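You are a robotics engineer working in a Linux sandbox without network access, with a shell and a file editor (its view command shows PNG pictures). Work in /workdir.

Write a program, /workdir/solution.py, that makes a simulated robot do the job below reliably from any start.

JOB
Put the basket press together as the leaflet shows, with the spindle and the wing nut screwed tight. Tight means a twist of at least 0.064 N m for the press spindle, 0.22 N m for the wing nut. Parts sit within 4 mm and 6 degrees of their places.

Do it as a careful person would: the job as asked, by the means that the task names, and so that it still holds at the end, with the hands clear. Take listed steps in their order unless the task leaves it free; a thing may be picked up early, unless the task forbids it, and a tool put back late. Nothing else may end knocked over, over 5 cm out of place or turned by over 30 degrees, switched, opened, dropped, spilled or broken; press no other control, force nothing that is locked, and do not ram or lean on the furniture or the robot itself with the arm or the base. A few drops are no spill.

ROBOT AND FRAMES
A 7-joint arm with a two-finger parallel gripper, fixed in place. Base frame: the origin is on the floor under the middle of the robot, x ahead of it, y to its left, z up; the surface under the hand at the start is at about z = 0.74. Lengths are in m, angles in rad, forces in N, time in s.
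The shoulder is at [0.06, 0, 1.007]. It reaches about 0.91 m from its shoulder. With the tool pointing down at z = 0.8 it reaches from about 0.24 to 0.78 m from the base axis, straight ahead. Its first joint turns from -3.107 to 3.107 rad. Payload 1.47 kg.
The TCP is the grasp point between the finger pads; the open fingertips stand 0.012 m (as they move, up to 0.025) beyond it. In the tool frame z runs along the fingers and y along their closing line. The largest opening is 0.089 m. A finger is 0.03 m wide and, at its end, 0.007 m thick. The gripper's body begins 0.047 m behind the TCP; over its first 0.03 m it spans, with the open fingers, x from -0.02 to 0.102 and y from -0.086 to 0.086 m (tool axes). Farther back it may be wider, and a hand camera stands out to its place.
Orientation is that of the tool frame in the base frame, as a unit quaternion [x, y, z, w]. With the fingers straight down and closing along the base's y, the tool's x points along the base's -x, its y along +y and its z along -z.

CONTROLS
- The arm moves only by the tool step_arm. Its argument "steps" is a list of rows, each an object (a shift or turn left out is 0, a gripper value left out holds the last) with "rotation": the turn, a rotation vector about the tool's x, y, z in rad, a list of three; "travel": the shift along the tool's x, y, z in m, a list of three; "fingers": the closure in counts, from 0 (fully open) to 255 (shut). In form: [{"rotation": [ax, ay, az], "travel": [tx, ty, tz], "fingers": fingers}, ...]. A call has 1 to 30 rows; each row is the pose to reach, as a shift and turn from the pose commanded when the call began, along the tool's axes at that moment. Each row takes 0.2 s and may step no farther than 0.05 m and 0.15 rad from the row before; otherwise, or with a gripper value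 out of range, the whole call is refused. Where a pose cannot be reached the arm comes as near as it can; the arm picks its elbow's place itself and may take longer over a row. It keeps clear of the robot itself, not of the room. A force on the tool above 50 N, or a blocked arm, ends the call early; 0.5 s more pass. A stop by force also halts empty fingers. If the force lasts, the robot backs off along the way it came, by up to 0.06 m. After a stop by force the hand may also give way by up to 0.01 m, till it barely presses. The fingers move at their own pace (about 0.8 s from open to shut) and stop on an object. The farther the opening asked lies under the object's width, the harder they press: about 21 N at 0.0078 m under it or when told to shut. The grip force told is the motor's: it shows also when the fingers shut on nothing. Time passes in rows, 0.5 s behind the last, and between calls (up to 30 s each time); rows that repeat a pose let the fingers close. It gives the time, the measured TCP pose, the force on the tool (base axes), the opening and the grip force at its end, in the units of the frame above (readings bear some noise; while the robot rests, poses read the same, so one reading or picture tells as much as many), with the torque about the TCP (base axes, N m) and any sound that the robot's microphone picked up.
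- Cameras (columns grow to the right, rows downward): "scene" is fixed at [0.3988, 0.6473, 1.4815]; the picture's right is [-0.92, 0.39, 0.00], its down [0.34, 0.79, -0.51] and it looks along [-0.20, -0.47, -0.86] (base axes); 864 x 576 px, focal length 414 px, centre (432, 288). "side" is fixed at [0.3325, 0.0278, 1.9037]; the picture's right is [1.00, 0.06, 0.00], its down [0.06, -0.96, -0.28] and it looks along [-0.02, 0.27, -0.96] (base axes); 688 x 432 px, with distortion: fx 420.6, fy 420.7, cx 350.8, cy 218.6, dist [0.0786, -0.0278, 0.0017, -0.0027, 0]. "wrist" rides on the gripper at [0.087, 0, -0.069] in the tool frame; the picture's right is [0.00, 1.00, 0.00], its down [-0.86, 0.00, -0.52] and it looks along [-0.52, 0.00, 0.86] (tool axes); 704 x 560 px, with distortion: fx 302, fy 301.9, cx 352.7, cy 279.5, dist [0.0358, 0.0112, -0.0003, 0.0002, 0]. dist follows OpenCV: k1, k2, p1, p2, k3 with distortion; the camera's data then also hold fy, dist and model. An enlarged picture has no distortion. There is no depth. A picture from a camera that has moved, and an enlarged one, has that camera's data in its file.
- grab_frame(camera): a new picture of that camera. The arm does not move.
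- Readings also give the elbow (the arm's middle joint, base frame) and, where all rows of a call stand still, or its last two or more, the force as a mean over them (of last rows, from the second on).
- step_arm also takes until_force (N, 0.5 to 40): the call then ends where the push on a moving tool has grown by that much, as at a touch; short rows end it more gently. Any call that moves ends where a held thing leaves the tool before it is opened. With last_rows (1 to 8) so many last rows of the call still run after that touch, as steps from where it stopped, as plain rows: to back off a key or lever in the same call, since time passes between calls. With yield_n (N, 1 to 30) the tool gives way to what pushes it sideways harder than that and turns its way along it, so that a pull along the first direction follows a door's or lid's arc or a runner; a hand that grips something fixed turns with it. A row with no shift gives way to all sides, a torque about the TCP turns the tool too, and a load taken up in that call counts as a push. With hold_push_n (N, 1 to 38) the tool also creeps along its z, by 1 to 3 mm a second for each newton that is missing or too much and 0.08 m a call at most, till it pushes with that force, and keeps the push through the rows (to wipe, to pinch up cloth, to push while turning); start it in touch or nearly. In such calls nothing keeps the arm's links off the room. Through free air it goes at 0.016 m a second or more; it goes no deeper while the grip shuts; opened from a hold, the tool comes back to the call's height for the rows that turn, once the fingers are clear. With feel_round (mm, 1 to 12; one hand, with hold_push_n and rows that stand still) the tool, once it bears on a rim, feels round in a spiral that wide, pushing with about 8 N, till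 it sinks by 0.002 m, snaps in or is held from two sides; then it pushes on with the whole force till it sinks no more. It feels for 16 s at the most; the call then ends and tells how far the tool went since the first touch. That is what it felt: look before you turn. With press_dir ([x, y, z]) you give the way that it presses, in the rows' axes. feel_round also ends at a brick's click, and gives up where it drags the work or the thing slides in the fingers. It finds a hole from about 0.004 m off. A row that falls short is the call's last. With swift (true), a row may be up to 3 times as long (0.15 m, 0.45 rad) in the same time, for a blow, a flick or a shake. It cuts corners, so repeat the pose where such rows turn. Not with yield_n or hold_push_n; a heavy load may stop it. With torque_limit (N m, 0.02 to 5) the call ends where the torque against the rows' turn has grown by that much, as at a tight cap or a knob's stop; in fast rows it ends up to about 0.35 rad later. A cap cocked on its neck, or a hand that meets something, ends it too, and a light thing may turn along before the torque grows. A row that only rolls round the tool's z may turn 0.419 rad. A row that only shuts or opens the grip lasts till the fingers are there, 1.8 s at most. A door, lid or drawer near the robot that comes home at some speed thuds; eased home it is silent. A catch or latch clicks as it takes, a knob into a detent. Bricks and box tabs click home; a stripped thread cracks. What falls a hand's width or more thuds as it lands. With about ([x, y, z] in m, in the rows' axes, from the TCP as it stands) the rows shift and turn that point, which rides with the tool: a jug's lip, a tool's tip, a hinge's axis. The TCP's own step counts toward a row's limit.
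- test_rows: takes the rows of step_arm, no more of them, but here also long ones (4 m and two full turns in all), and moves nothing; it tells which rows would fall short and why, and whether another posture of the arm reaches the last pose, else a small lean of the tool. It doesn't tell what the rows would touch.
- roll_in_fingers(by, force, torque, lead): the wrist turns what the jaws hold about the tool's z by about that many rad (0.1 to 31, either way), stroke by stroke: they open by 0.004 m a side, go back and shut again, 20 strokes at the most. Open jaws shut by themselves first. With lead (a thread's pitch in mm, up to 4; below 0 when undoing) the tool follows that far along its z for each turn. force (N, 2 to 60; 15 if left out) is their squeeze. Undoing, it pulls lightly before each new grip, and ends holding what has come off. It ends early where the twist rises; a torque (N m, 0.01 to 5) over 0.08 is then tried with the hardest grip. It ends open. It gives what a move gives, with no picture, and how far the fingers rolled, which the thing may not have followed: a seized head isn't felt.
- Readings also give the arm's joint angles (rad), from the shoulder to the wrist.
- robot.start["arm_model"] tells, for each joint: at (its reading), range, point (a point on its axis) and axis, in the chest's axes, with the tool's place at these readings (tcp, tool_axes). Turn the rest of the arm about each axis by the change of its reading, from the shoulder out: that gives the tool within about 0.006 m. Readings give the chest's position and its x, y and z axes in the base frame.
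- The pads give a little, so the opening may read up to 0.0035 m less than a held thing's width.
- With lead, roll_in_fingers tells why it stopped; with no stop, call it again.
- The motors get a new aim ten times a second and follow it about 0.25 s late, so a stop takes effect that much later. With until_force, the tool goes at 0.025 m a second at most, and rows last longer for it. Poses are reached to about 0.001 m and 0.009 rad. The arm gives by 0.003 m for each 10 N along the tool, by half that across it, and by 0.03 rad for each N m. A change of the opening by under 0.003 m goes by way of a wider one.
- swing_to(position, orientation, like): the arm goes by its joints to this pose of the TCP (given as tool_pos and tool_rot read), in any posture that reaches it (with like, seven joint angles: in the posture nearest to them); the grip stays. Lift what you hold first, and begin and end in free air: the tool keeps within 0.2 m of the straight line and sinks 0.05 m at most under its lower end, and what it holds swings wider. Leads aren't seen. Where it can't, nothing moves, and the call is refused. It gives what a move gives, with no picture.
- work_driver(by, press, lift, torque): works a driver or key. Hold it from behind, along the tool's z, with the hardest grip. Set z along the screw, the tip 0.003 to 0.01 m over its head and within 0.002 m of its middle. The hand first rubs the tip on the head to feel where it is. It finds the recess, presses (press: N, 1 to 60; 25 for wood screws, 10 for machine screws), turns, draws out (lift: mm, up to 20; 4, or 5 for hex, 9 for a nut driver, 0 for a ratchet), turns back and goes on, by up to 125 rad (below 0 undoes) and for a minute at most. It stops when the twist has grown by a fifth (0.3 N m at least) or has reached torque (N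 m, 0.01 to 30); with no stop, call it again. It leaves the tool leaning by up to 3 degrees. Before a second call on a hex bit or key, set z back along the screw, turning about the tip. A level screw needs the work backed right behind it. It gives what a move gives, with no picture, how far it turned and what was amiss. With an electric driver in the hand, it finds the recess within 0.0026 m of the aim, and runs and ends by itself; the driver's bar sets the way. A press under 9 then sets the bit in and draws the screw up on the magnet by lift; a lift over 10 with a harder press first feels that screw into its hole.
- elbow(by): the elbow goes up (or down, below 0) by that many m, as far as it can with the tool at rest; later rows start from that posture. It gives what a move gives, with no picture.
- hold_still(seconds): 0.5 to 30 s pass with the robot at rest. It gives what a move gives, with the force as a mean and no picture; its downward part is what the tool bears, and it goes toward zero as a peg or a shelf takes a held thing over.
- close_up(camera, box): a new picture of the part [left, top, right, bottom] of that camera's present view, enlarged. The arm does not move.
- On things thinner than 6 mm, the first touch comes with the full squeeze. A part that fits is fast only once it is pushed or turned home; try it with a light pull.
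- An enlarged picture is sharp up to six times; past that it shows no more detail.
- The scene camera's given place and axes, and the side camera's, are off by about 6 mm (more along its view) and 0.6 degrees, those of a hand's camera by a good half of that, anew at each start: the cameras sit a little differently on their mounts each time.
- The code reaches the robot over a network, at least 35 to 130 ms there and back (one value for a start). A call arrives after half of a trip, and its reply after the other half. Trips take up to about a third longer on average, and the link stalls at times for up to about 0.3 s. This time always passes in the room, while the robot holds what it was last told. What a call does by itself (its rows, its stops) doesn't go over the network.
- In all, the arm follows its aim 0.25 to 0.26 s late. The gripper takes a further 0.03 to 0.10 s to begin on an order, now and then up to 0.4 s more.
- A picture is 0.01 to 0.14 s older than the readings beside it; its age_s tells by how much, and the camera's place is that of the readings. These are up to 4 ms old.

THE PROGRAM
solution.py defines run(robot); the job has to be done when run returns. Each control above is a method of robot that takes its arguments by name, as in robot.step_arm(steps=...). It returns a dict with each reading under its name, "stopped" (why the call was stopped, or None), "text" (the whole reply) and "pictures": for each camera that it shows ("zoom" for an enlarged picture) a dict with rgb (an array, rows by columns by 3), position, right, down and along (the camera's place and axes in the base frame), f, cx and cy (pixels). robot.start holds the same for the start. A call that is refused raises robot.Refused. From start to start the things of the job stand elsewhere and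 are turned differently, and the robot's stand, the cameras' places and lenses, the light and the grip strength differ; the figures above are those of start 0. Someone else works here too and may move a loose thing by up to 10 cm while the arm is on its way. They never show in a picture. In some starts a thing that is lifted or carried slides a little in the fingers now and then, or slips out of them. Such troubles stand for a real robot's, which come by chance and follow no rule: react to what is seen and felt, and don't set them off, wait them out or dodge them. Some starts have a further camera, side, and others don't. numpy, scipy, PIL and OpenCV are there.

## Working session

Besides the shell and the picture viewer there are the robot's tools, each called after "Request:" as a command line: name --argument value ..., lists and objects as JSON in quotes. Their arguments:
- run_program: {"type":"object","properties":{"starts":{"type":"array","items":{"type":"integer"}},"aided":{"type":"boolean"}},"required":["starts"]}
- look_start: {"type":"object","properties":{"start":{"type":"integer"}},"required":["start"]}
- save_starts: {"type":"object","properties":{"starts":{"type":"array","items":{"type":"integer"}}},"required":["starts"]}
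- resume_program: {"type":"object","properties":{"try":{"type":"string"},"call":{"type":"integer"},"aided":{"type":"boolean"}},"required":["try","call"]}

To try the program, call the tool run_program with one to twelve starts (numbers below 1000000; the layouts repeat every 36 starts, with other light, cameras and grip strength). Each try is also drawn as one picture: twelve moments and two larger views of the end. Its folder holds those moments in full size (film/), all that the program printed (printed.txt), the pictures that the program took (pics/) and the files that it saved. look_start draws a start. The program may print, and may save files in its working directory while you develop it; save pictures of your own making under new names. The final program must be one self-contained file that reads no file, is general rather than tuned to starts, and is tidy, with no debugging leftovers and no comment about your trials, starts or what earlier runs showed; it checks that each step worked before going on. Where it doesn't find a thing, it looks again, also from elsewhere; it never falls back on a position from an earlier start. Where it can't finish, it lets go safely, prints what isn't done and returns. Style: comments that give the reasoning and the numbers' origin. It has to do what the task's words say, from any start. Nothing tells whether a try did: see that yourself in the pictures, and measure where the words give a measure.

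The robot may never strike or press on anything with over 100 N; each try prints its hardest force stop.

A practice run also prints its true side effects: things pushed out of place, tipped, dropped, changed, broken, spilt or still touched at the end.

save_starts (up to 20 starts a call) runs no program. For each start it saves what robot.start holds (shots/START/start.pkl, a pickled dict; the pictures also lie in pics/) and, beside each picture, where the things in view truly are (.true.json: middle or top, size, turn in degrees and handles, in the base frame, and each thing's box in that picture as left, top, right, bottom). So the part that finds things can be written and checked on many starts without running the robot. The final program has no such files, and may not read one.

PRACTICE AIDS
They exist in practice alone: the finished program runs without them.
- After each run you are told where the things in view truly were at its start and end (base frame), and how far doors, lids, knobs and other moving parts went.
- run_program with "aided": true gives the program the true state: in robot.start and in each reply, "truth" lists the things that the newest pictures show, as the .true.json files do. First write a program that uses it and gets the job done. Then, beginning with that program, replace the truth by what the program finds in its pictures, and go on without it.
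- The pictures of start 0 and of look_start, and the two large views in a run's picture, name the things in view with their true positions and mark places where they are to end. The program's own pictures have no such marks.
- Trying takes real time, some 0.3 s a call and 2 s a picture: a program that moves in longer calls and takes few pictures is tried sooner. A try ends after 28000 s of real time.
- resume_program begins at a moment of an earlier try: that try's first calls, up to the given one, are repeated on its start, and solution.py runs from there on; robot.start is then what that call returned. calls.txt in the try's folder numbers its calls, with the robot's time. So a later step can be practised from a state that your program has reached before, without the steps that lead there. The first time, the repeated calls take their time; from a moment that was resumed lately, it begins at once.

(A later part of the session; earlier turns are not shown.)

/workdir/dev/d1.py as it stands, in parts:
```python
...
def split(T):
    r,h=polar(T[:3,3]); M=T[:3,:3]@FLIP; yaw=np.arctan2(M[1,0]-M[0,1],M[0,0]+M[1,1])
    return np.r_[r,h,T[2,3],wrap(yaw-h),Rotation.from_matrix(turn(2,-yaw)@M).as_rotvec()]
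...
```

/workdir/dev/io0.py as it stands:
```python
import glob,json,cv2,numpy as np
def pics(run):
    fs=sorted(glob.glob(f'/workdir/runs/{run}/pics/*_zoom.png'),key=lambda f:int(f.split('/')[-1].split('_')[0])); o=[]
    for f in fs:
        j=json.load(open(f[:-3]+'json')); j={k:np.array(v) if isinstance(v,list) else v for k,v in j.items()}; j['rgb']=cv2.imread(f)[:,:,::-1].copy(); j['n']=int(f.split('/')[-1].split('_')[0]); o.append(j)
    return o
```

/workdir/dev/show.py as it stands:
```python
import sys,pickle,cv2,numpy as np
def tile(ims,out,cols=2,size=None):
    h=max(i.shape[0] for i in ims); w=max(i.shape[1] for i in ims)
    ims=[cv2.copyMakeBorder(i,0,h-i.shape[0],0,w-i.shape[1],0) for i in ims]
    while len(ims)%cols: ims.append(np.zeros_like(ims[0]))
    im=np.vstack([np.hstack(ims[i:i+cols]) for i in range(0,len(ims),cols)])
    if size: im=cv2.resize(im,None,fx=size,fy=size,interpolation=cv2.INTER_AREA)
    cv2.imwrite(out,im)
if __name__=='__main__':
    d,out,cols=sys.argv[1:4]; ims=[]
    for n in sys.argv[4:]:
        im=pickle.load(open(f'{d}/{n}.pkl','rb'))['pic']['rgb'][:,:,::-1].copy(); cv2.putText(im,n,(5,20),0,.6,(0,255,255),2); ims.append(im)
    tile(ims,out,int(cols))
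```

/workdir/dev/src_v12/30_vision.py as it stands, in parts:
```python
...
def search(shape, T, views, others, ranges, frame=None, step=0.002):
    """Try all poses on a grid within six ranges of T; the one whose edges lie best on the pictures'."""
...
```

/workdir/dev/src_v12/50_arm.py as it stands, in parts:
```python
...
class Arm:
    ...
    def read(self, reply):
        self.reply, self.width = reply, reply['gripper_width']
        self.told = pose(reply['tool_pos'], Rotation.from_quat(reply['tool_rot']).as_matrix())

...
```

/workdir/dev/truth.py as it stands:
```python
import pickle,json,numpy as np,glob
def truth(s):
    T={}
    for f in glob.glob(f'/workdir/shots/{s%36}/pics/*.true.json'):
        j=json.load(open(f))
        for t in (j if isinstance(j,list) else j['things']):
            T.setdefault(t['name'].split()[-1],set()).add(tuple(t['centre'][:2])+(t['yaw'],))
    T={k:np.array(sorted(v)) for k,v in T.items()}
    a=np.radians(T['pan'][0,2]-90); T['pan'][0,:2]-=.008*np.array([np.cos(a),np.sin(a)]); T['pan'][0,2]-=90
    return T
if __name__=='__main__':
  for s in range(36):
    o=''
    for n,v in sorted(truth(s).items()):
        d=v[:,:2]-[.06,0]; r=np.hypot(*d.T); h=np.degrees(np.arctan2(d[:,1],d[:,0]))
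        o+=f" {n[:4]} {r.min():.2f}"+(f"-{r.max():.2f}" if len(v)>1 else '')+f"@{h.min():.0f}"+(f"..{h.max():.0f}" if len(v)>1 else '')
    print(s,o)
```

```bash
cd /workdir; cat > dev/t80.py <<'E'
import glob,re,numpy as np
Q=[]
for f in sorted(glob.glob('runs/0[4-5]*/log.txt')):
    qs=[]
    for l in open(f):
        m=re.search(r'== (.*) q \[(.*)\]',l)
        if m: qs.append((m.group(1),np.array(m.group(2).split(),float)))
    if not qs: continue
    a=np.array([q for _,q in qs]); Q.append(a)
    t=open(f).read()
    if np.abs(a[:,0]).max()>1.8 or np.abs(a[:,2]).max()>1.8 or 'fell short' in t:
        print(f, 'max q1 %.1f q3 %.1f minq2 %.1f'%(np.abs(a[:,0]).max(),np.abs(a[:,2]).max(),a[:,1].min()), 'short',t.count('MISHAP')and len(re.findall('MISHAP.*fell short',t)), 'swing',t.count('swing from'))
print(len(Q)); A=np.vstack(Q); print(np.percentile(A,[0,.5,2,10,50,90,98,99.5,100],axis=0).round(2))
E
python3 dev/t80.py; grep -n "fell short" -B8 -A8 runs/053_start250/log.txt | cut -c1-260; grep -h "^\[.*!!" runs/05[0-3]*/log.txt | cut -c1-250 | head -40
```

```text
runs/040_start208/log.txt max q1 1.9 q3 2.4 minq2 -0.3 short 0 swing 1
runs/040_start210/log.txt max q1 1.4 q3 0.9 minq2 0.0 short 1 swing 1
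runs/040_start211/log.txt max q1 1.3 q3 0.6 minq2 0.1 short 0 swing 1
runs/040_start215/log.txt max q1 1.8 q3 2.4 minq2 -0.8 short 0 swing 0
runs/041_start217/log.txt max q1 2.0 q3 1.1 minq2 -0.9 short 1 swing 11
runs/041_start222/log.txt max q1 1.9 q3 0.9 minq2 -0.5 short 0 swing 4
runs/050_start582/log.txt max q1 2.0 q3 0.4 minq2 0.0 short 0 swing 2
runs/050_start601/log.txt max q1 1.4 q3 1.2 minq2 -1.7 short 1 swing 2
runs/052_start235/log.txt max q1 1.2 q3 2.0 minq2 -1.0 short 0 swing 2
runs/053_start250/log.txt max q1 0.7 q3 0.5 minq2 0.1 short 1 swing 3
runs/053_start251/log.txt max q1 2.2 q3 2.6 minq2 -0.7 short 0 swing 0
62
[[-2.   -1.7  -2.6   0.3  -3.   -1.6  -2.4 ]
 [-1.   -0.8  -1.26  0.3  -2.56 -1.   -2.2 ]
 [-0.7  -0.5  -0.7   0.7  -0.5  -0.2  -1.9 ]
 [-0.3  -0.1  -0.3   1.1  -0.2   0.8  -1.1 ]
 [ 0.3   0.3   0.1   1.7   0.    1.1  -0.  ]
 [ 0.8   0.7   0.4   2.2   0.1   1.4   1.3 ]
 [ 1.2   1.    0.7   2.5   0.4   1.6   2.1 ]
 [ 1.7   1.4   1.06  2.6   1.02  1.8   2.6 ]
 [ 2.2   1.4   2.    3.2   3.    2.2   2.9 ]]
19-[44 82] anyhow 0.84 1.80 False [0.969 0.071 0.751] 177.22
20-[44 82] anyhow 0.86 1.67 True [0.974 0.073 0.74 ] 0.50
21-[44 82] anyhow 0.72 1.67 False [0.968 0.071 0.756] 175.39
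22-[44 82] found drain disc [0.974 0.073 0.74 ] 0.00 0.02 lean 0.00
23-[44 82] take drain disc [0.974 0.073 0.74 ] pick [ 0.864  0.069  0.772  0.193  0.    -0.908  0.   ] place [ 0.786  0.049  0.772  0.213 -0.    -0.908 -0.   ] None
24-[47 98] track drain disc 0.84 [ 0.085 -0.203] 0.00
25-[52 105] gripped 0.00 [-0.374 -0.863  0.964] [-0.2, 0.3, 0.8] 19.00
26-[54 112] dragged None [5.4, 2.6, 11.3] [0.851 0.039 0.766]
27:[55 114] MISHAP the drain disc the arm fell short 0.00 [0.846 0.038 0.806] [-0.4, -0.7, 1.0]
28-[55 114] == mishap q [-0.3  1.   0.5  1.5  0.2 -0.2 -0.7]
29-[59 116] == step the drain disc q [-0.3  1.   0.5  1.5  0.2 -0.2 -0.7]
30-[59 116] take drain disc [0.897 0.052 0.74 ] pick [ 0.83   0.063  0.774 -0.063  0.    -0.628  0.   ] place [ 0.62   0.451  0.819 -0.06  -0.    -0.628 -0.   ] pan
31-[61 122] swing from [-0.276  0.972  0.461  1.503  0.229 -0.15  -0.677] [-0.12   0.559  0.209  1.141  0.168  0.571 -0.353]
32-[62 124] swung to [-0.037  0.209  0.106  1.1   -0.019  1.831  0.012] None
33-[64 128] track drain disc 0.13 [-4.2 -3. ] 0.00
34-[67 133] found drain disc [0.929 0.059 0.74 ] 0.00 0.02 lean 0.00
35-[67 133] MISHAP the drain disc the drain disc has moved 88.50 [0.719 0.043 1.141] [0.9, -0.3, -0.1]
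[360 747] !! roll_in_fingers ['mean force: [0.19, 0.1, 0.13]', 'fingers rolled: 6.423', 'strokes: 5', 'stopped: the twist at the wrist rose to the torque asked for']
[28 66] !! step_arm ['stopped in row 8: the held thing left the tool; the commanded pose is now the measured one']
[338 731] !! roll_in_fingers ['mean force: [0.1, -0.09, -0.14]', 'fingers rolled: 6.44', 'strokes: 5', 'stopped: the twist at the wrist rose to the torque asked for']
[357 722] !! roll_in_fingers ['mean force: [-0.01, -0.1, 0.04]', 'fingers rolled: 6.702', 'strokes: 5', 'stopped: the twist at the wrist rose to the torque asked for']
[368 717] !! roll_in_fingers ['mean force: [-0.09, 0.04, 0.05]', 'fingers rolled: 6.702', 'strokes: 5', 'stopped: the twist at the wrist rose to the torque asked for']
[350 704] !! roll_in_fingers ['mean force: [0.1, -0.01, -0.01]', 'fingers rolled: 6.667', 'strokes: 5', 'stopped: the twist at the wrist rose to the torque asked for']
[364 708] !! roll_in_fingers ['mean force: [-0.03, 0.4, -0.09]', 'fingers rolled: 6.702', 'strokes: 5', 'stopped: the twist at the wrist rose to the torque asked for']
[343 697] !! roll_in_fingers ['mean force: [0.26, 0.09, -0.2]', 'fingers rolled: 6.178', 'strokes: 5', 'stopped: the twist at the wrist rose to the torque asked for']
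[360 713] !! roll_in_fingers ['mean force: [0.05, -0.09, -0.21]', 'fingers rolled: 6.702', 'strokes: 5', 'stopped: the twist at the wrist rose to the torque asked for']
[252 454] !! step_arm ['heard: thud', 'stopped in row 24: the held thing left the tool; the commanded pose is now the measured one']
[379 768] !! roll_in_fingers ['mean force: [0.26, 0.07, 0.13]', 'fingers rolled: 6.702', 'strokes: 5', 'stopped: the twist at the wrist rose to the torque asked for']
[330 671] !! roll_in_fingers ['mean force: [0.02, -0.07, 0.05]', 'fingers rolled: 6.423', 'strokes: 5', 'stopped: the twist at the wrist rose to the torque asked for']
[28 63] !! step_arm ['stopped in row 8: the held thing left the tool; the commanded pose is now the measured one']
[325 578] !! step_arm ['heard: thud', 'stopped in row 15: the held thing left the tool; the commanded pose is now the measured one']
[428 848] !! roll_in_fingers ['mean force: [0.23, 0.28, 0.1]', 'fingers rolled: 6.702', 'strokes: 5', 'stopped: the twist at the wrist rose to the torque asked for']
[355 704] !! roll_in_fingers ['mean force: [-0.32, 0.17, -0.33]', 'fingers rolled: 6.44', 'strokes: 5', 'stopped: the twist at the wrist rose to the torque asked for']
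[344 688] !! roll_in_fingers ['mean force: [-0.17, 0.17, -0.12]', 'fingers rolled: 6.702', 'strokes: 5', 'stopped: the twist at the wrist rose to the torque asked for']
[340 693] !! roll_in_fingers ['mean force: [-0.05, 0.1, 0.02]', 'fingers rolled: 6.597', 'strokes: 5', 'stopped: the twist at the wrist rose to the torque asked for']
[271 463] !! step_arm ['stopped in row 7: the held thing left the tool; the commanded pose is now the measured one']
[358 715] !! roll_in_fingers ['mean force: [-0.27, 0.13, 0.04]', 'fingers rolled: 6.824', 'strokes: 5', 'stopped: the twist at the wrist rose to the torque asked for']
[332 655] !! roll_in_fingers ['mean force: [-0.08, -0.01, -0.11]', 'fingers rolled: 6.423', 'strokes: 5', 'stopped: the twist at the wrist rose to the torque asked for']
[336 651] !! roll_in_fingers ['mean force: [0.02, -0.03, 0.1]', 'fingers rolled: 6.44', 'strokes: 5', 'stopped: the twist at the wrist rose to the torque asked for']
[316 650] !! roll_in_fingers ['mean force: [0.34, -0.05, -0.24]', 'fingers rolled: 3.281', 'strokes: 4', 'stopped: the twist at the wrist rose to the torque asked for']
[308 537] !! step_arm ['stopped in row 12: the held thing left the tool; the commanded pose is now the measured one']
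[422 851] !! roll_in_fingers ['mean force: [0.04, -0.13, -0.13]', 'fingers rolled: 6.44', 'strokes: 5', 'stopped: the twist at the wrist rose to the torque asked for']
[336 667] !! roll_in_fingers ['mean force: [-0.09, 0.07, 0.13]', 'fingers rolled: 6.423', 'strokes: 5', 'stopped: the twist at the wrist rose to the torque asked for']
[271 496] !! step_arm ['stopped in row 11: the held thing left the tool; the commanded pose is now the measured one']
[351 749] !! roll_in_fingers ['mean force: [0.09, -0.14, 0.12]', 'fingers rolled: 6.44', 'strokes: 5', 'stopped: the twist at the wrist rose to the torque asked for']
[340 673] !! roll_in_fingers ['mean force: [0.01, 0.22, 0.09]', 'fingers rolled: 6.178', 'strokes: 5', 'stopped: the twist at the wrist rose to the torque asked for']
[343 664] !! roll_in_fingers ['mean force: [-0.05, 0.0, -0.13]', 'fingers rolled: 6.702', 'strokes: 5', 'stopped: the twist at the wrist rose to the torque asked for']
[340 690] !! roll_in_fingers ['mean force: [0.11, 0.15, -0.17]', 'fingers rolled: 6.178', 'strokes: 5', 'stopped: the twist at the wrist rose to the torque asked for']
[336 670] !! roll_in_fingers ['mean force: [-0.11, 0.01, -0.17]', 'fingers rolled: 6.702', 'strokes: 6', 'stopped: the twist at the wrist rose to the torque asked for']
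[234 414] !! step_arm ['heard: thud', 'stopped in row 18: the held thing left the tool; the commanded pose is now the measured one']
[384 763] !! roll_in_fingers ['mean force: [-0.34, 0.11, 0.01]', 'fingers rolled: 6.44', 'strokes: 5', 'stopped: the twist at the wrist rose to the torque asked for']
[337 667] !! roll_in_fingers ['mean force: [0.0, 0.06, 0.02]', 'fingers rolled: 6.597', 'strokes: 5', 'stopped: the twist at the wrist rose to the torque asked for']
[191 327] !! step_arm ['stopped in row 9: the held thing left the tool; the commanded pose is now the measured one']
[439 900] !! roll_in_fingers ['mean force: [0.04, -0.07, 0.06]', 'fingers rolled: 6.44', 'strokes: 5', 'stopped: the twist at the wrist rose to the torque asked for']
[337 692] !! roll_in_fingers ['mean force: [-0.11, -0.02, 0.3]', 'fingers rolled: 6.597', 'strokes: 5', 'stopped: the twist at the wrist rose to the torque asked for']
[341 695] !! roll_in_fingers ['mean force: [-0.14, -0.17, 0.0]', 'fingers rolled: 8.762', 'strokes: 5', 'stopped: the twist at the wrist rose to the torque asked for']
[336 673] !! roll_in_fingers ['mean force: [-0.24, 0.16, 0.05]', 'fingers rolled: 6.702', 'strokes: 5', 'stopped: the twist at the wrist rose to the torque asked for']
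```

```bash
cd /workdir; for r in 053_start251 040_start215 040_start208; do echo $r; grep "== " runs/$r/log.txt | cut -c1-120 | awk 'NR>0' | head -40; done; sed -n 200,266p dev/src/20_parts.py
```

```text
053_start251
[18 37] == step the pan q [ 1.2 -0.7 -1.4  2.  -0.8  1.   0.6]
[18 37] == step fetching far parts q [ 1.2 -0.7 -1.4  2.  -0.8  1.   0.6]
[18 37] == step the drain disc q [ 1.2 -0.7 -1.4  2.  -0.8  1.   0.6]
[37 67] == step stave 1 q [ 1.6 -0.3 -2.1  2.3 -0.6  0.4  0.6]
[57 99] == step stave 2 q [ 2.2 -0.5 -2.6  1.6 -0.3  1.2 -1.3]
[77 134] == step stave 3 q [-0.1  0.4 -0.4  1.6  0.2  1.2  1.1]
[95 164] == step stave 4 q [-0.   0.4 -0.6  1.6  0.3  1.2 -1.2]
[114 197] == step stave 5 q [-0.   0.3 -0.4  1.7  0.1  1.1  0.7]
[133 231] == step stave 6 q [-0.1  0.3 -0.5  1.7  0.2  1.1 -0.6]
[152 263] == step stave 7 q [-0.   0.2 -0.3  1.8  0.1  1.1  0.2]
[171 293] == step stave 8 q [-0.1  0.2 -0.5  1.9  0.1  1.1 -0.1]
[189 325] == step stave 9 q [-0.   0.1 -0.3  2.   0.   1.1 -0.3]
[206 353] == step stave 10 q [-0.2  0.1 -0.3  2.   0.   1.1  0.5]
[223 384] == step stave 11 q [-0.   0.  -0.3  2.1  0.   1.1 -0.9]
[242 417] == step stave 12 q [-0.3 -0.  -0.2  2.1  0.   1.   1.1]
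[261 453] == step the hoop q [-0.3 -0.  -0.1  2.1 -0.   1.1  1.7]
[280 483] == step the follower q [-0.1  0.1 -0.2  2.   0.   1.1  1.3]
[299 511] == step the spindle q [-0.3  0.2 -0.1  1.9  0.   1.1  0.1]
[318 543] == step tightening the spindle q [-0.3  0.1 -0.2  1.7  0.   1.3  0.1]
[330 618] == step tightening the spindle q [-0.2  0.2 -0.3  1.7  0.   1.3  0. ]
[340 664] == step the lower block q [-0.2  0.2 -0.2  1.7  0.   1.3 -0. ]
[357 690] == step the upper block q [-0.2  0.2 -0.3  1.9  0.   1.1  0.1]
[376 720] == step the washer q [-0.2  0.2 -0.3  1.8  0.   1.2  0.1]
[395 745] == step the wing nut q [-0.2  0.2 -0.3  1.8  0.1  1.2  0.1]
[412 767] == step tightening the wing nut q [-0.2  0.2 -0.3  1.6  0.   1.4  0.1]
[564 996] == step the last look q [-0.1  0.2 -0.4  1.7  0.1  1.3 -1.9]
040_start215
[18 36] == step the pan q [-0.3 -0.  -0.1  2.1 -0.   0.8  0. ]
[18 36] == step fetching far parts q [-0.3 -0.  -0.1  2.1 -0.   0.8  0. ]
[18 36] == step the drain disc q [-0.3 -0.  -0.1  2.1 -0.   0.8  0. ]
[35 62] == step stave 1 q [-0.2  0.1 -0.2  2.3 -0.   0.3  0.2]
[47 83] == mishap q [-0.1  0.3 -0.4  1.6  0.1  1.2 -1.3]
[55 91] == step stave 1 q [ 0.1 -0.5 -0.2  2.2 -0.2  0.9  0.1]
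[74 124] == step stave 2 q [ 0.2  0.5 -0.8  1.6  0.4  1.2 -1.7]
[93 156] == step stave 3 q [ 0.1  0.4 -0.6  1.6  0.3  1.2  1. ]
[105 180] == mishap q [ 0.1  0.4 -0.8  1.4  0.3  1.4 -1.2]
[108 182] == step stave 3 q [ 0.1  0.4 -0.8  1.4  0.3  1.5 -1.2]
[118 194] == step stave 3 q [ 1.8  0.7 -2.4  2.1  0.7  1.1 -0.5]
[138 233] == step stave 4 q [ 0.1  0.4 -0.7  1.6  0.3  1.2 -1.2]
[147 250] == mishap q [ 0.5 -0.3 -0.2  2.2 -0.1  1.2 -0.3]
[168 290] == step stave 4 q [ 0.4 -0.2 -0.1  2.2 -0.2  1.3  2.1]
[187 342] == step stave 4 q [ 0.9 -0.6 -0.   2.3 -0.   0.9  0. ]
[206 378] == step stave 5 q [-0.   0.3 -0.4  1.7  0.1  1.1  0.7]
[222 408] == step stave 6 q [-0.1  0.3 -0.5  1.8  0.2  1.1 -0.6]
[239 437] == step stave 7 q [ 0.   0.2 -0.4  1.8  0.1  1.1  0.2]
[258 471] == step stave 8 q [-0.1  0.2 -0.5  1.9  0.1  1.1 -0.1]
[277 504] == step stave 9 q [-0.   0.1 -0.3  2.   0.   1.1 -0.3]
[288 526] == mishap q [-0.1 -0.  -0.3  1.9 -0.   1.3  0.4]
[296 533] == step stave 9 q [ 0.  -0.8 -0.1  2.4 -0.1  1.   0.1]
[314 562] == mishap q [-1.2  1.   1.4  2.  -0.7  1.8  0.7]
[318 566] == step stave 9 q [-0.4  0.3  0.4  2.  -0.1  1.6  0.1]
[327 574] == mishap q [-0.4  0.3  0.4  2.  -0.1  1.5  0.1]
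[330 576] == step stave 9 q [-0.4  0.3  0.4  2.  -0.1  1.6  0.1]
[367 707] == step stave 9 q [-0.5 -0.6  0.4  2.5  0.   1.3  1.9]
040_start208
[18 38] == step the pan q [-0.8 -0.   0.2  2.1 -0.   0.8  0. ]
[18 38] == step fetching far parts q [-0.8 -0.   0.2  2.1 -0.   0.8  0. ]
[18 38] == step the drain disc q [-0.8 -0.   0.2  2.1 -0.   0.8  0. ]
[35 66] == step stave 1 q [-0.9  0.2  0.2  2.6 -0.3 -0.4  0.1]
[57 110] == step stave 2 q [-0.7  0.4  0.1  1.5 -0.1  1.2  1.5]
[76 142] == step stave 3 q [-0.6  0.4 -0.1  1.6  0.   1.2 -1.2]
[95 178] == step stave 4 q [-0.6  0.4  0.1  1.6 -0.   1.2  1.1]
[114 209] == step stave 5 q [-0.6  0.3 -0.2  1.7  0.1  1.1 -0.7]
[129 237] == step stave 6 q [-0.5  0.3 -0.   1.7  0.   1.1  0.5]
[148 267] == step stave 7 q [-0.5  0.2 -0.2  1.8  0.1  1.1 -0.2]
[167 300] == step stave 8 q [-0.4  0.2 -0.1  1.9  0.   1.1  0. ]
[186 331] == step stave 9 q [-0.5  0.1 -0.3  2.   0.   1.1  0.3]
[205 365] == step stave 10 q [-0.3  0.1 -0.3  2.   0.   1.1 -0.5]
[224 397] == step stave 11 q [-0.4  0.  -0.2  2.1  0.   1.1  0.9]
[242 427] == step stave 12 q [-0.2  0.  -0.4  2.1 -0.   1.1 -1.1]
[261 459] == step the hoop q [-0.4 -0.  -0.2  2.1  0.   1.1  1.5]
[273 480] == mishap q [-0.3  0.  -0.2  2.   0.   1.1  1.1]
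[276 481] == step the hoop q [-0.3  0.  -0.2  1.9  0.   1.2  1.1]
[299 524] == step the hoop q [ 1.9 -0.3 -2.4  1.7 -0.4  1.3  2.2]
[317 587] == step the hoop q [ 0.5 -0.2 -0.5  1.9 -0.1  0.9  0.1]
[334 611] == step the follower q [ 0.2  0.1 -0.7  2.   0.   1.1  1.1]
[353 640] == step the spindle q [-0.2  0.1 -0.5  2.   0.1  0.9 -0.2]
[372 674] == step tightening the spindle q [-0.2  0.  -0.4  1.8  0.   1.1 -0.1]
[384 749] == step tightening the spindle q [-0.2  0.2 -0.4  1.7  0.1  1.3  0. ]
[396 796] == step the lower block q [-0.3  0.2 -0.4  1.7  0.1  1.3  0. ]
[408 813] == mishap q [-0.4  0.3 -0.4  1.5  0.1  1.4 -0.1]
[414 818] == step the lower block q [-0.3 -0.1 -0.4  1.9 -0.1  0.9  0.1]
[431 844] == step the upper block q [-0.4  0.3 -0.3  1.6  0.1  1.3  0.1]
[443 861] == mishap q [-0.4  0.5 -0.2  1.3  0.1  1.4 -0.1]
[449 866] == step the upper block q [-0.3  0.  -0.2  1.7  0.   0.9 -0. ]
[472 896] == step the washer q [-0.3  0.2 -0.3  1.8  0.1  1.2  0.1]
[484 916] == mishap q [-0.2 -0.2 -0.3  2.2 -0.3  0.7  0.4]
[487 917] == step the washer q [-0.2 -0.2 -0.3  2.1 -0.2  0.8  0.4]
[495 929] == step the washer q [ 0.1 -0.3 -0.6  2.  -0.3  0.9  0.2]
                 (0.014, 0.042, 0.06, 0.075))


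@functools.lru_cache(None)
def finger_solids(width, links=LINKS):
    """Both fingers in the tool frame."""
    tip = fingertip(width)
    return joined(box(half, (side * width / 2, side * (width / 2 + thick)), (tip - front, tip - back))
                  for side in (-1, 1) for half, thick, front, back in PADS + links)


PALM_AS_SEEN = box((-0.02, 0.021), 0.06, (-0.044, -0.09))
# The palm, the camera with its bracket, the gripper's body with the housing on its back, and the wrist.
HAND = (box((-0.02, 0.04), 0.06, (-0.047, -0.09)) + box((0.04, 0.108), 0.05, (-0.047, -0.105))
        + box((-0.065, 0.045), 0.055, (-0.09, -0.15)) + tube(0.05, -0.29, -0.15))


def hand_pose(p, yaw, tilt=0.0):
    """Fingers down, the camera on the side that yaw points to; a tilt swings the fingertips that way."""
    return pose(p, turn(2, yaw) @ FLIP @ turn(1, tilt))


def polar(p):
    """Distance and heading of a point from the arm's first axis."""
    return length(p[:2] - SHOULDER[:2]), np.arctan2(p[1] - SHOULDER[1], p[0] - SHOULDER[0])


def cartesian(distance, heading, z):
    return SHOULDER * [1, 1, 0] + distance * level(heading) + z * UP


def wrist_of(T):
    behind = T[:3, 3] - WRIST_BACK * T[:3, 2]
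    out = behind - SHOULDER
    out -= (out @ T[:3, 2]) * T[:3, 2]
    return behind - WRIST_ASIDE * out / length(out)


def slack(T):
    """How much farther the arm could stretch at this pose."""
    return UPPER_ARM + FOREARM - length(wrist_of(T) - SHOULDER)


def forearm_line(T):
    """Points along the forearm, with the elbow up."""
    wrist = wrist_of(T)
    span = min(length(wrist - SHOULDER), UPPER_ARM + FOREARM - 1e-6)
    along = (wrist - SHOULDER) / length(wrist - SHOULDER)
    across = UP - along[2] * along
    ahead = (span ** 2 + UPPER_ARM ** 2 - FOREARM ** 2) / (2 * span)
    elbow = SHOULDER + ahead * along + np.sqrt(max(0, UPPER_ARM ** 2 - ahead ** 2)) * across / length(across)
    return np.linspace(wrist, elbow, 12)


def roll_of(T):
    """How far the hand is turned against the arm, anticlockwise from above; 0 with the camera outward."""
    return wrap(yaw_of(T[:3, :3] @ FLIP) - polar(T[:3, 3])[1])


def to_joint_like(T):
    """A pose as distance, heading, height, roll and lean: straight lines in these suit the arm."""
    (distance, heading), roll = polar(T[:3, 3]), roll_of(T)
    return np.r_[distance, heading, T[2, 3], roll, rotvec(turn(2, -heading - roll) @ T[:3, :3] @ FLIP)]


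def from_joint_like(c):
    return pose(cartesian(*c[:3]), turn(2, c[1] + c[3]) @ Rotation.from_rotvec(c[4:]).as_matrix() @ FLIP)
```

View /workdir/runs/054_start266/film.png

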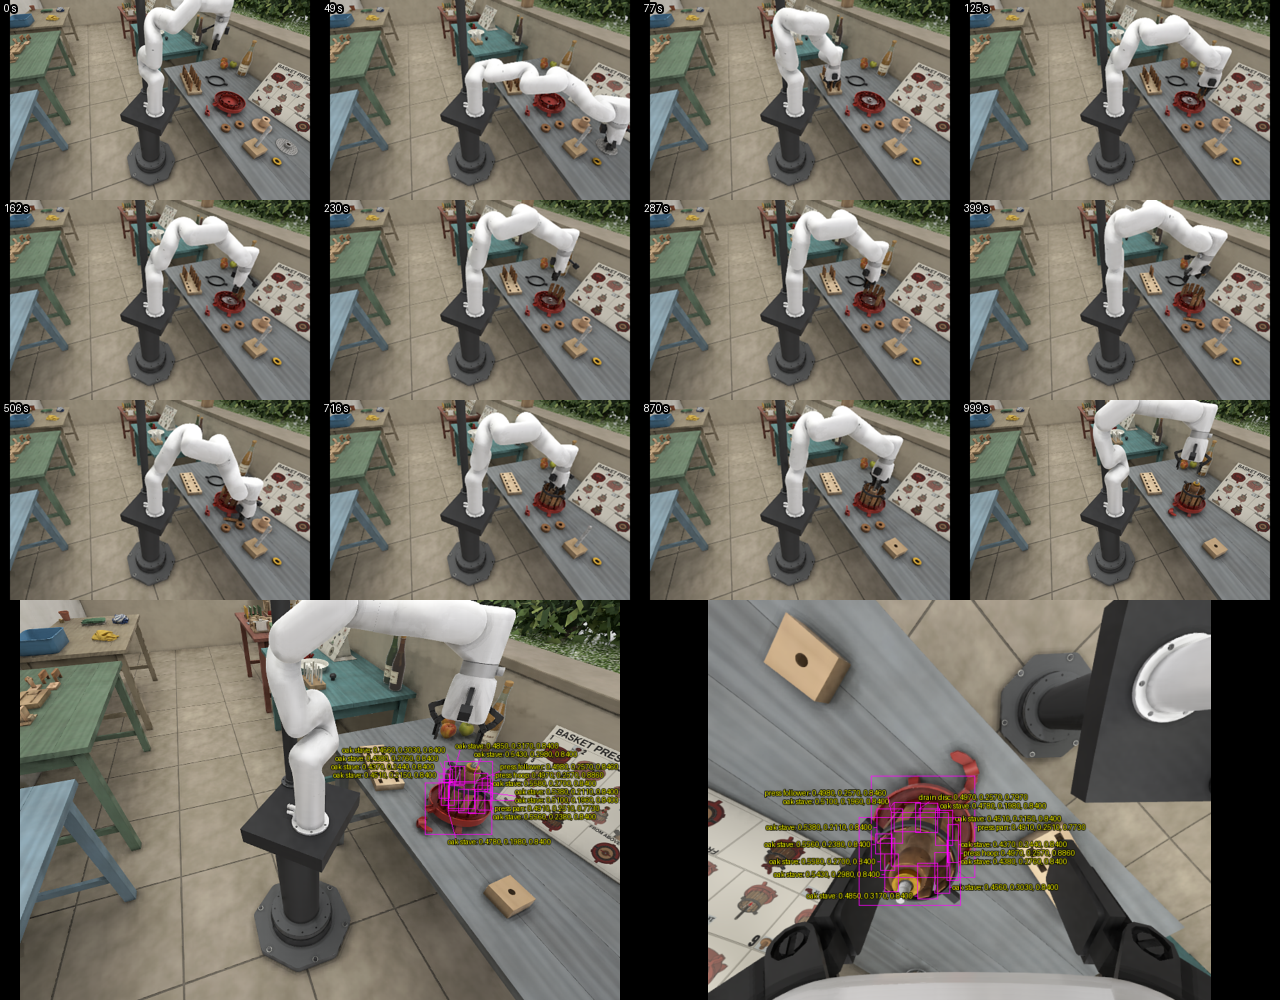

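```bash
cd /workdir; ls runs/054_start266/pics | tail -24 | grep png; tail -32 runs/054_start266/calls.txt; cat dev/lib.py; cd dev; python3 - <<'E'
import cv2,glob,numpy as np
fs=sorted(glob.glob('/workdir/runs/054_start266/pics/*_zoom.png'))[-6:]
ims=[cv2.resize(cv2.imread(f),(640,509)) for f in fs]
cv2.imwrite('a.jpg',np.vstack([np.hstack(ims[:3]),np.hstack(ims[3:])]))
print(fs)
E
```

```text
499_zoom.png
505_zoom.png
508_zoom.png
515_zoom.png
522_zoom.png
525_zoom.png
533_zoom.png
541_zoom.png
544_zoom.png
556_zoom.png
558_zoom.png
560_zoom.png
480 934.2 s step_arm
481 935.2 s step_arm
482 939.9 s step_arm
483 940.0 s close_up
484 942.1 s step_arm
485 942.8 s step_arm
486 943.6 s step_arm
487 944.4 s step_arm
488 947.5 s step_arm
489 948.5 s step_arm
490 949.9 s step_arm
491 949.9 s close_up
492 951.5 s step_arm
493 955.4 s step_arm
494 955.5 s close_up
495 959.1 s step_arm
496 959.9 s step_arm
497 960.6 s step_arm
498 961.4 s step_arm
499 962.5 s step_arm
500 963.5 s step_arm
501 965.6 s step_arm
502 966.9 s step_arm
503 968.3 s step_arm
504 973.9 s step_arm
505 974.0 s close_up
506 977.8 s step_arm
507 977.9 s close_up
508 981.7 s step_arm
509 981.7 s close_up
510 996.4 s step_arm
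511 998.8 s step_arm
import glob
for _f in sorted(glob.glob('/workdir/dev/src/*.py')): exec(compile(open(_f).read(),_f,'exec'))
from io0 import pics
from truth import truth
from show import tile
import pickle,time
np.set_printoptions(precision=4,suppress=True,linewidth=200)
def overlay(pic,view,items,scale=1.5,others=None,hand=False):
    im=cv2.resize(pic['rgb'][:,:,::-1],None,fx=scale,fy=scale,interpolation=cv2.INTER_CUBIC)
    if hand:
        c,_=cv2.findContours(cv2.resize(view.mask(view.hand,0).astype('u1'),im.shape[1::-1]),cv2.RETR_LIST,cv2.CHAIN_APPROX_NONE); cv2.drawContours(im,c,-1,(255,255,0),1)
    for sh,T in items:
        e=seen_edges(sh,T,view,Solids() if others is None else others)
        if len(e):
            for u in (view.pixels(apply(T,e[:,:3]))+.5)*scale-.5: cv2.circle(im,tuple((u*16).round().astype(int)),18,(0,255,0),-1,16,4)
    return im
def pk(d,n): return pickle.load(open(f'/workdir/runs/{d}/{n}.pkl','rb'))
RESUME='';RESUME_CALL=0
exec(open('/workdir/dev/devtail.py').read())
class Fake:
    def __init__(s,T=None):
        T=hand_pose((.4,0,1.15),0) if T is None else T
        s.start=dict(tool_pos=T[:3,3],tool_rot=Rotation.from_matrix(T[:3,:3]).as_quat(),gripper_width=.089,t=0)
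Counted.last={'t':0}
def state(run,call):
    job=Job(Fake()); goal=load(job,open(f'/workdir/runs/{run}/state_{call}.z','rb').read()); return job,goal
def by_call(run):
    calls=[int(l.split()[0]) for l in open(f'/workdir/runs/{run}/calls.txt') if 'close_up' in l]
    fs=sorted(glob.glob(f'/workdir/runs/{run}/pics/*_zoom.png'),key=lambda f:int(f.split('/')[-1].split('_')[0]))
    return dict(zip(calls,fs))
def pic(f):
    import json
    j=json.load(open(f[:-3]+'json')); j={k:np.array(v) if isinstance(v,list) else v for k,v in j.items()}; j['rgb']=cv2.imread(f)[:,:,::-1].copy(); return j
def show(items,cols=3,sc=0.7):
    ims=[]
    for run,calls in items:
        m=by_call(run)
        for c in calls:
            im=cv2.imread(m[c]); cv2.putText(im,f'{run[4:]} {c}',(5,30),0,0.8,(0,255,255),2); ims.append(im)
    tile(ims,'/workdir/dev/a.jpg',cols,sc)
def log(*a): pass
['/workdir/runs/054_start266/pics/533_zoom.png', '/workdir/runs/054_start266/pics/541_zoom.png', '/workdir/runs/054_start266/pics/544_zoom.png', '/workdir/runs/054_start266/pics/556_zoom.png', '/workdir/runs/054_start266/pics/558_zoom.png', '/workdir/runs/054_start266/pics/560_zoom.png']
```

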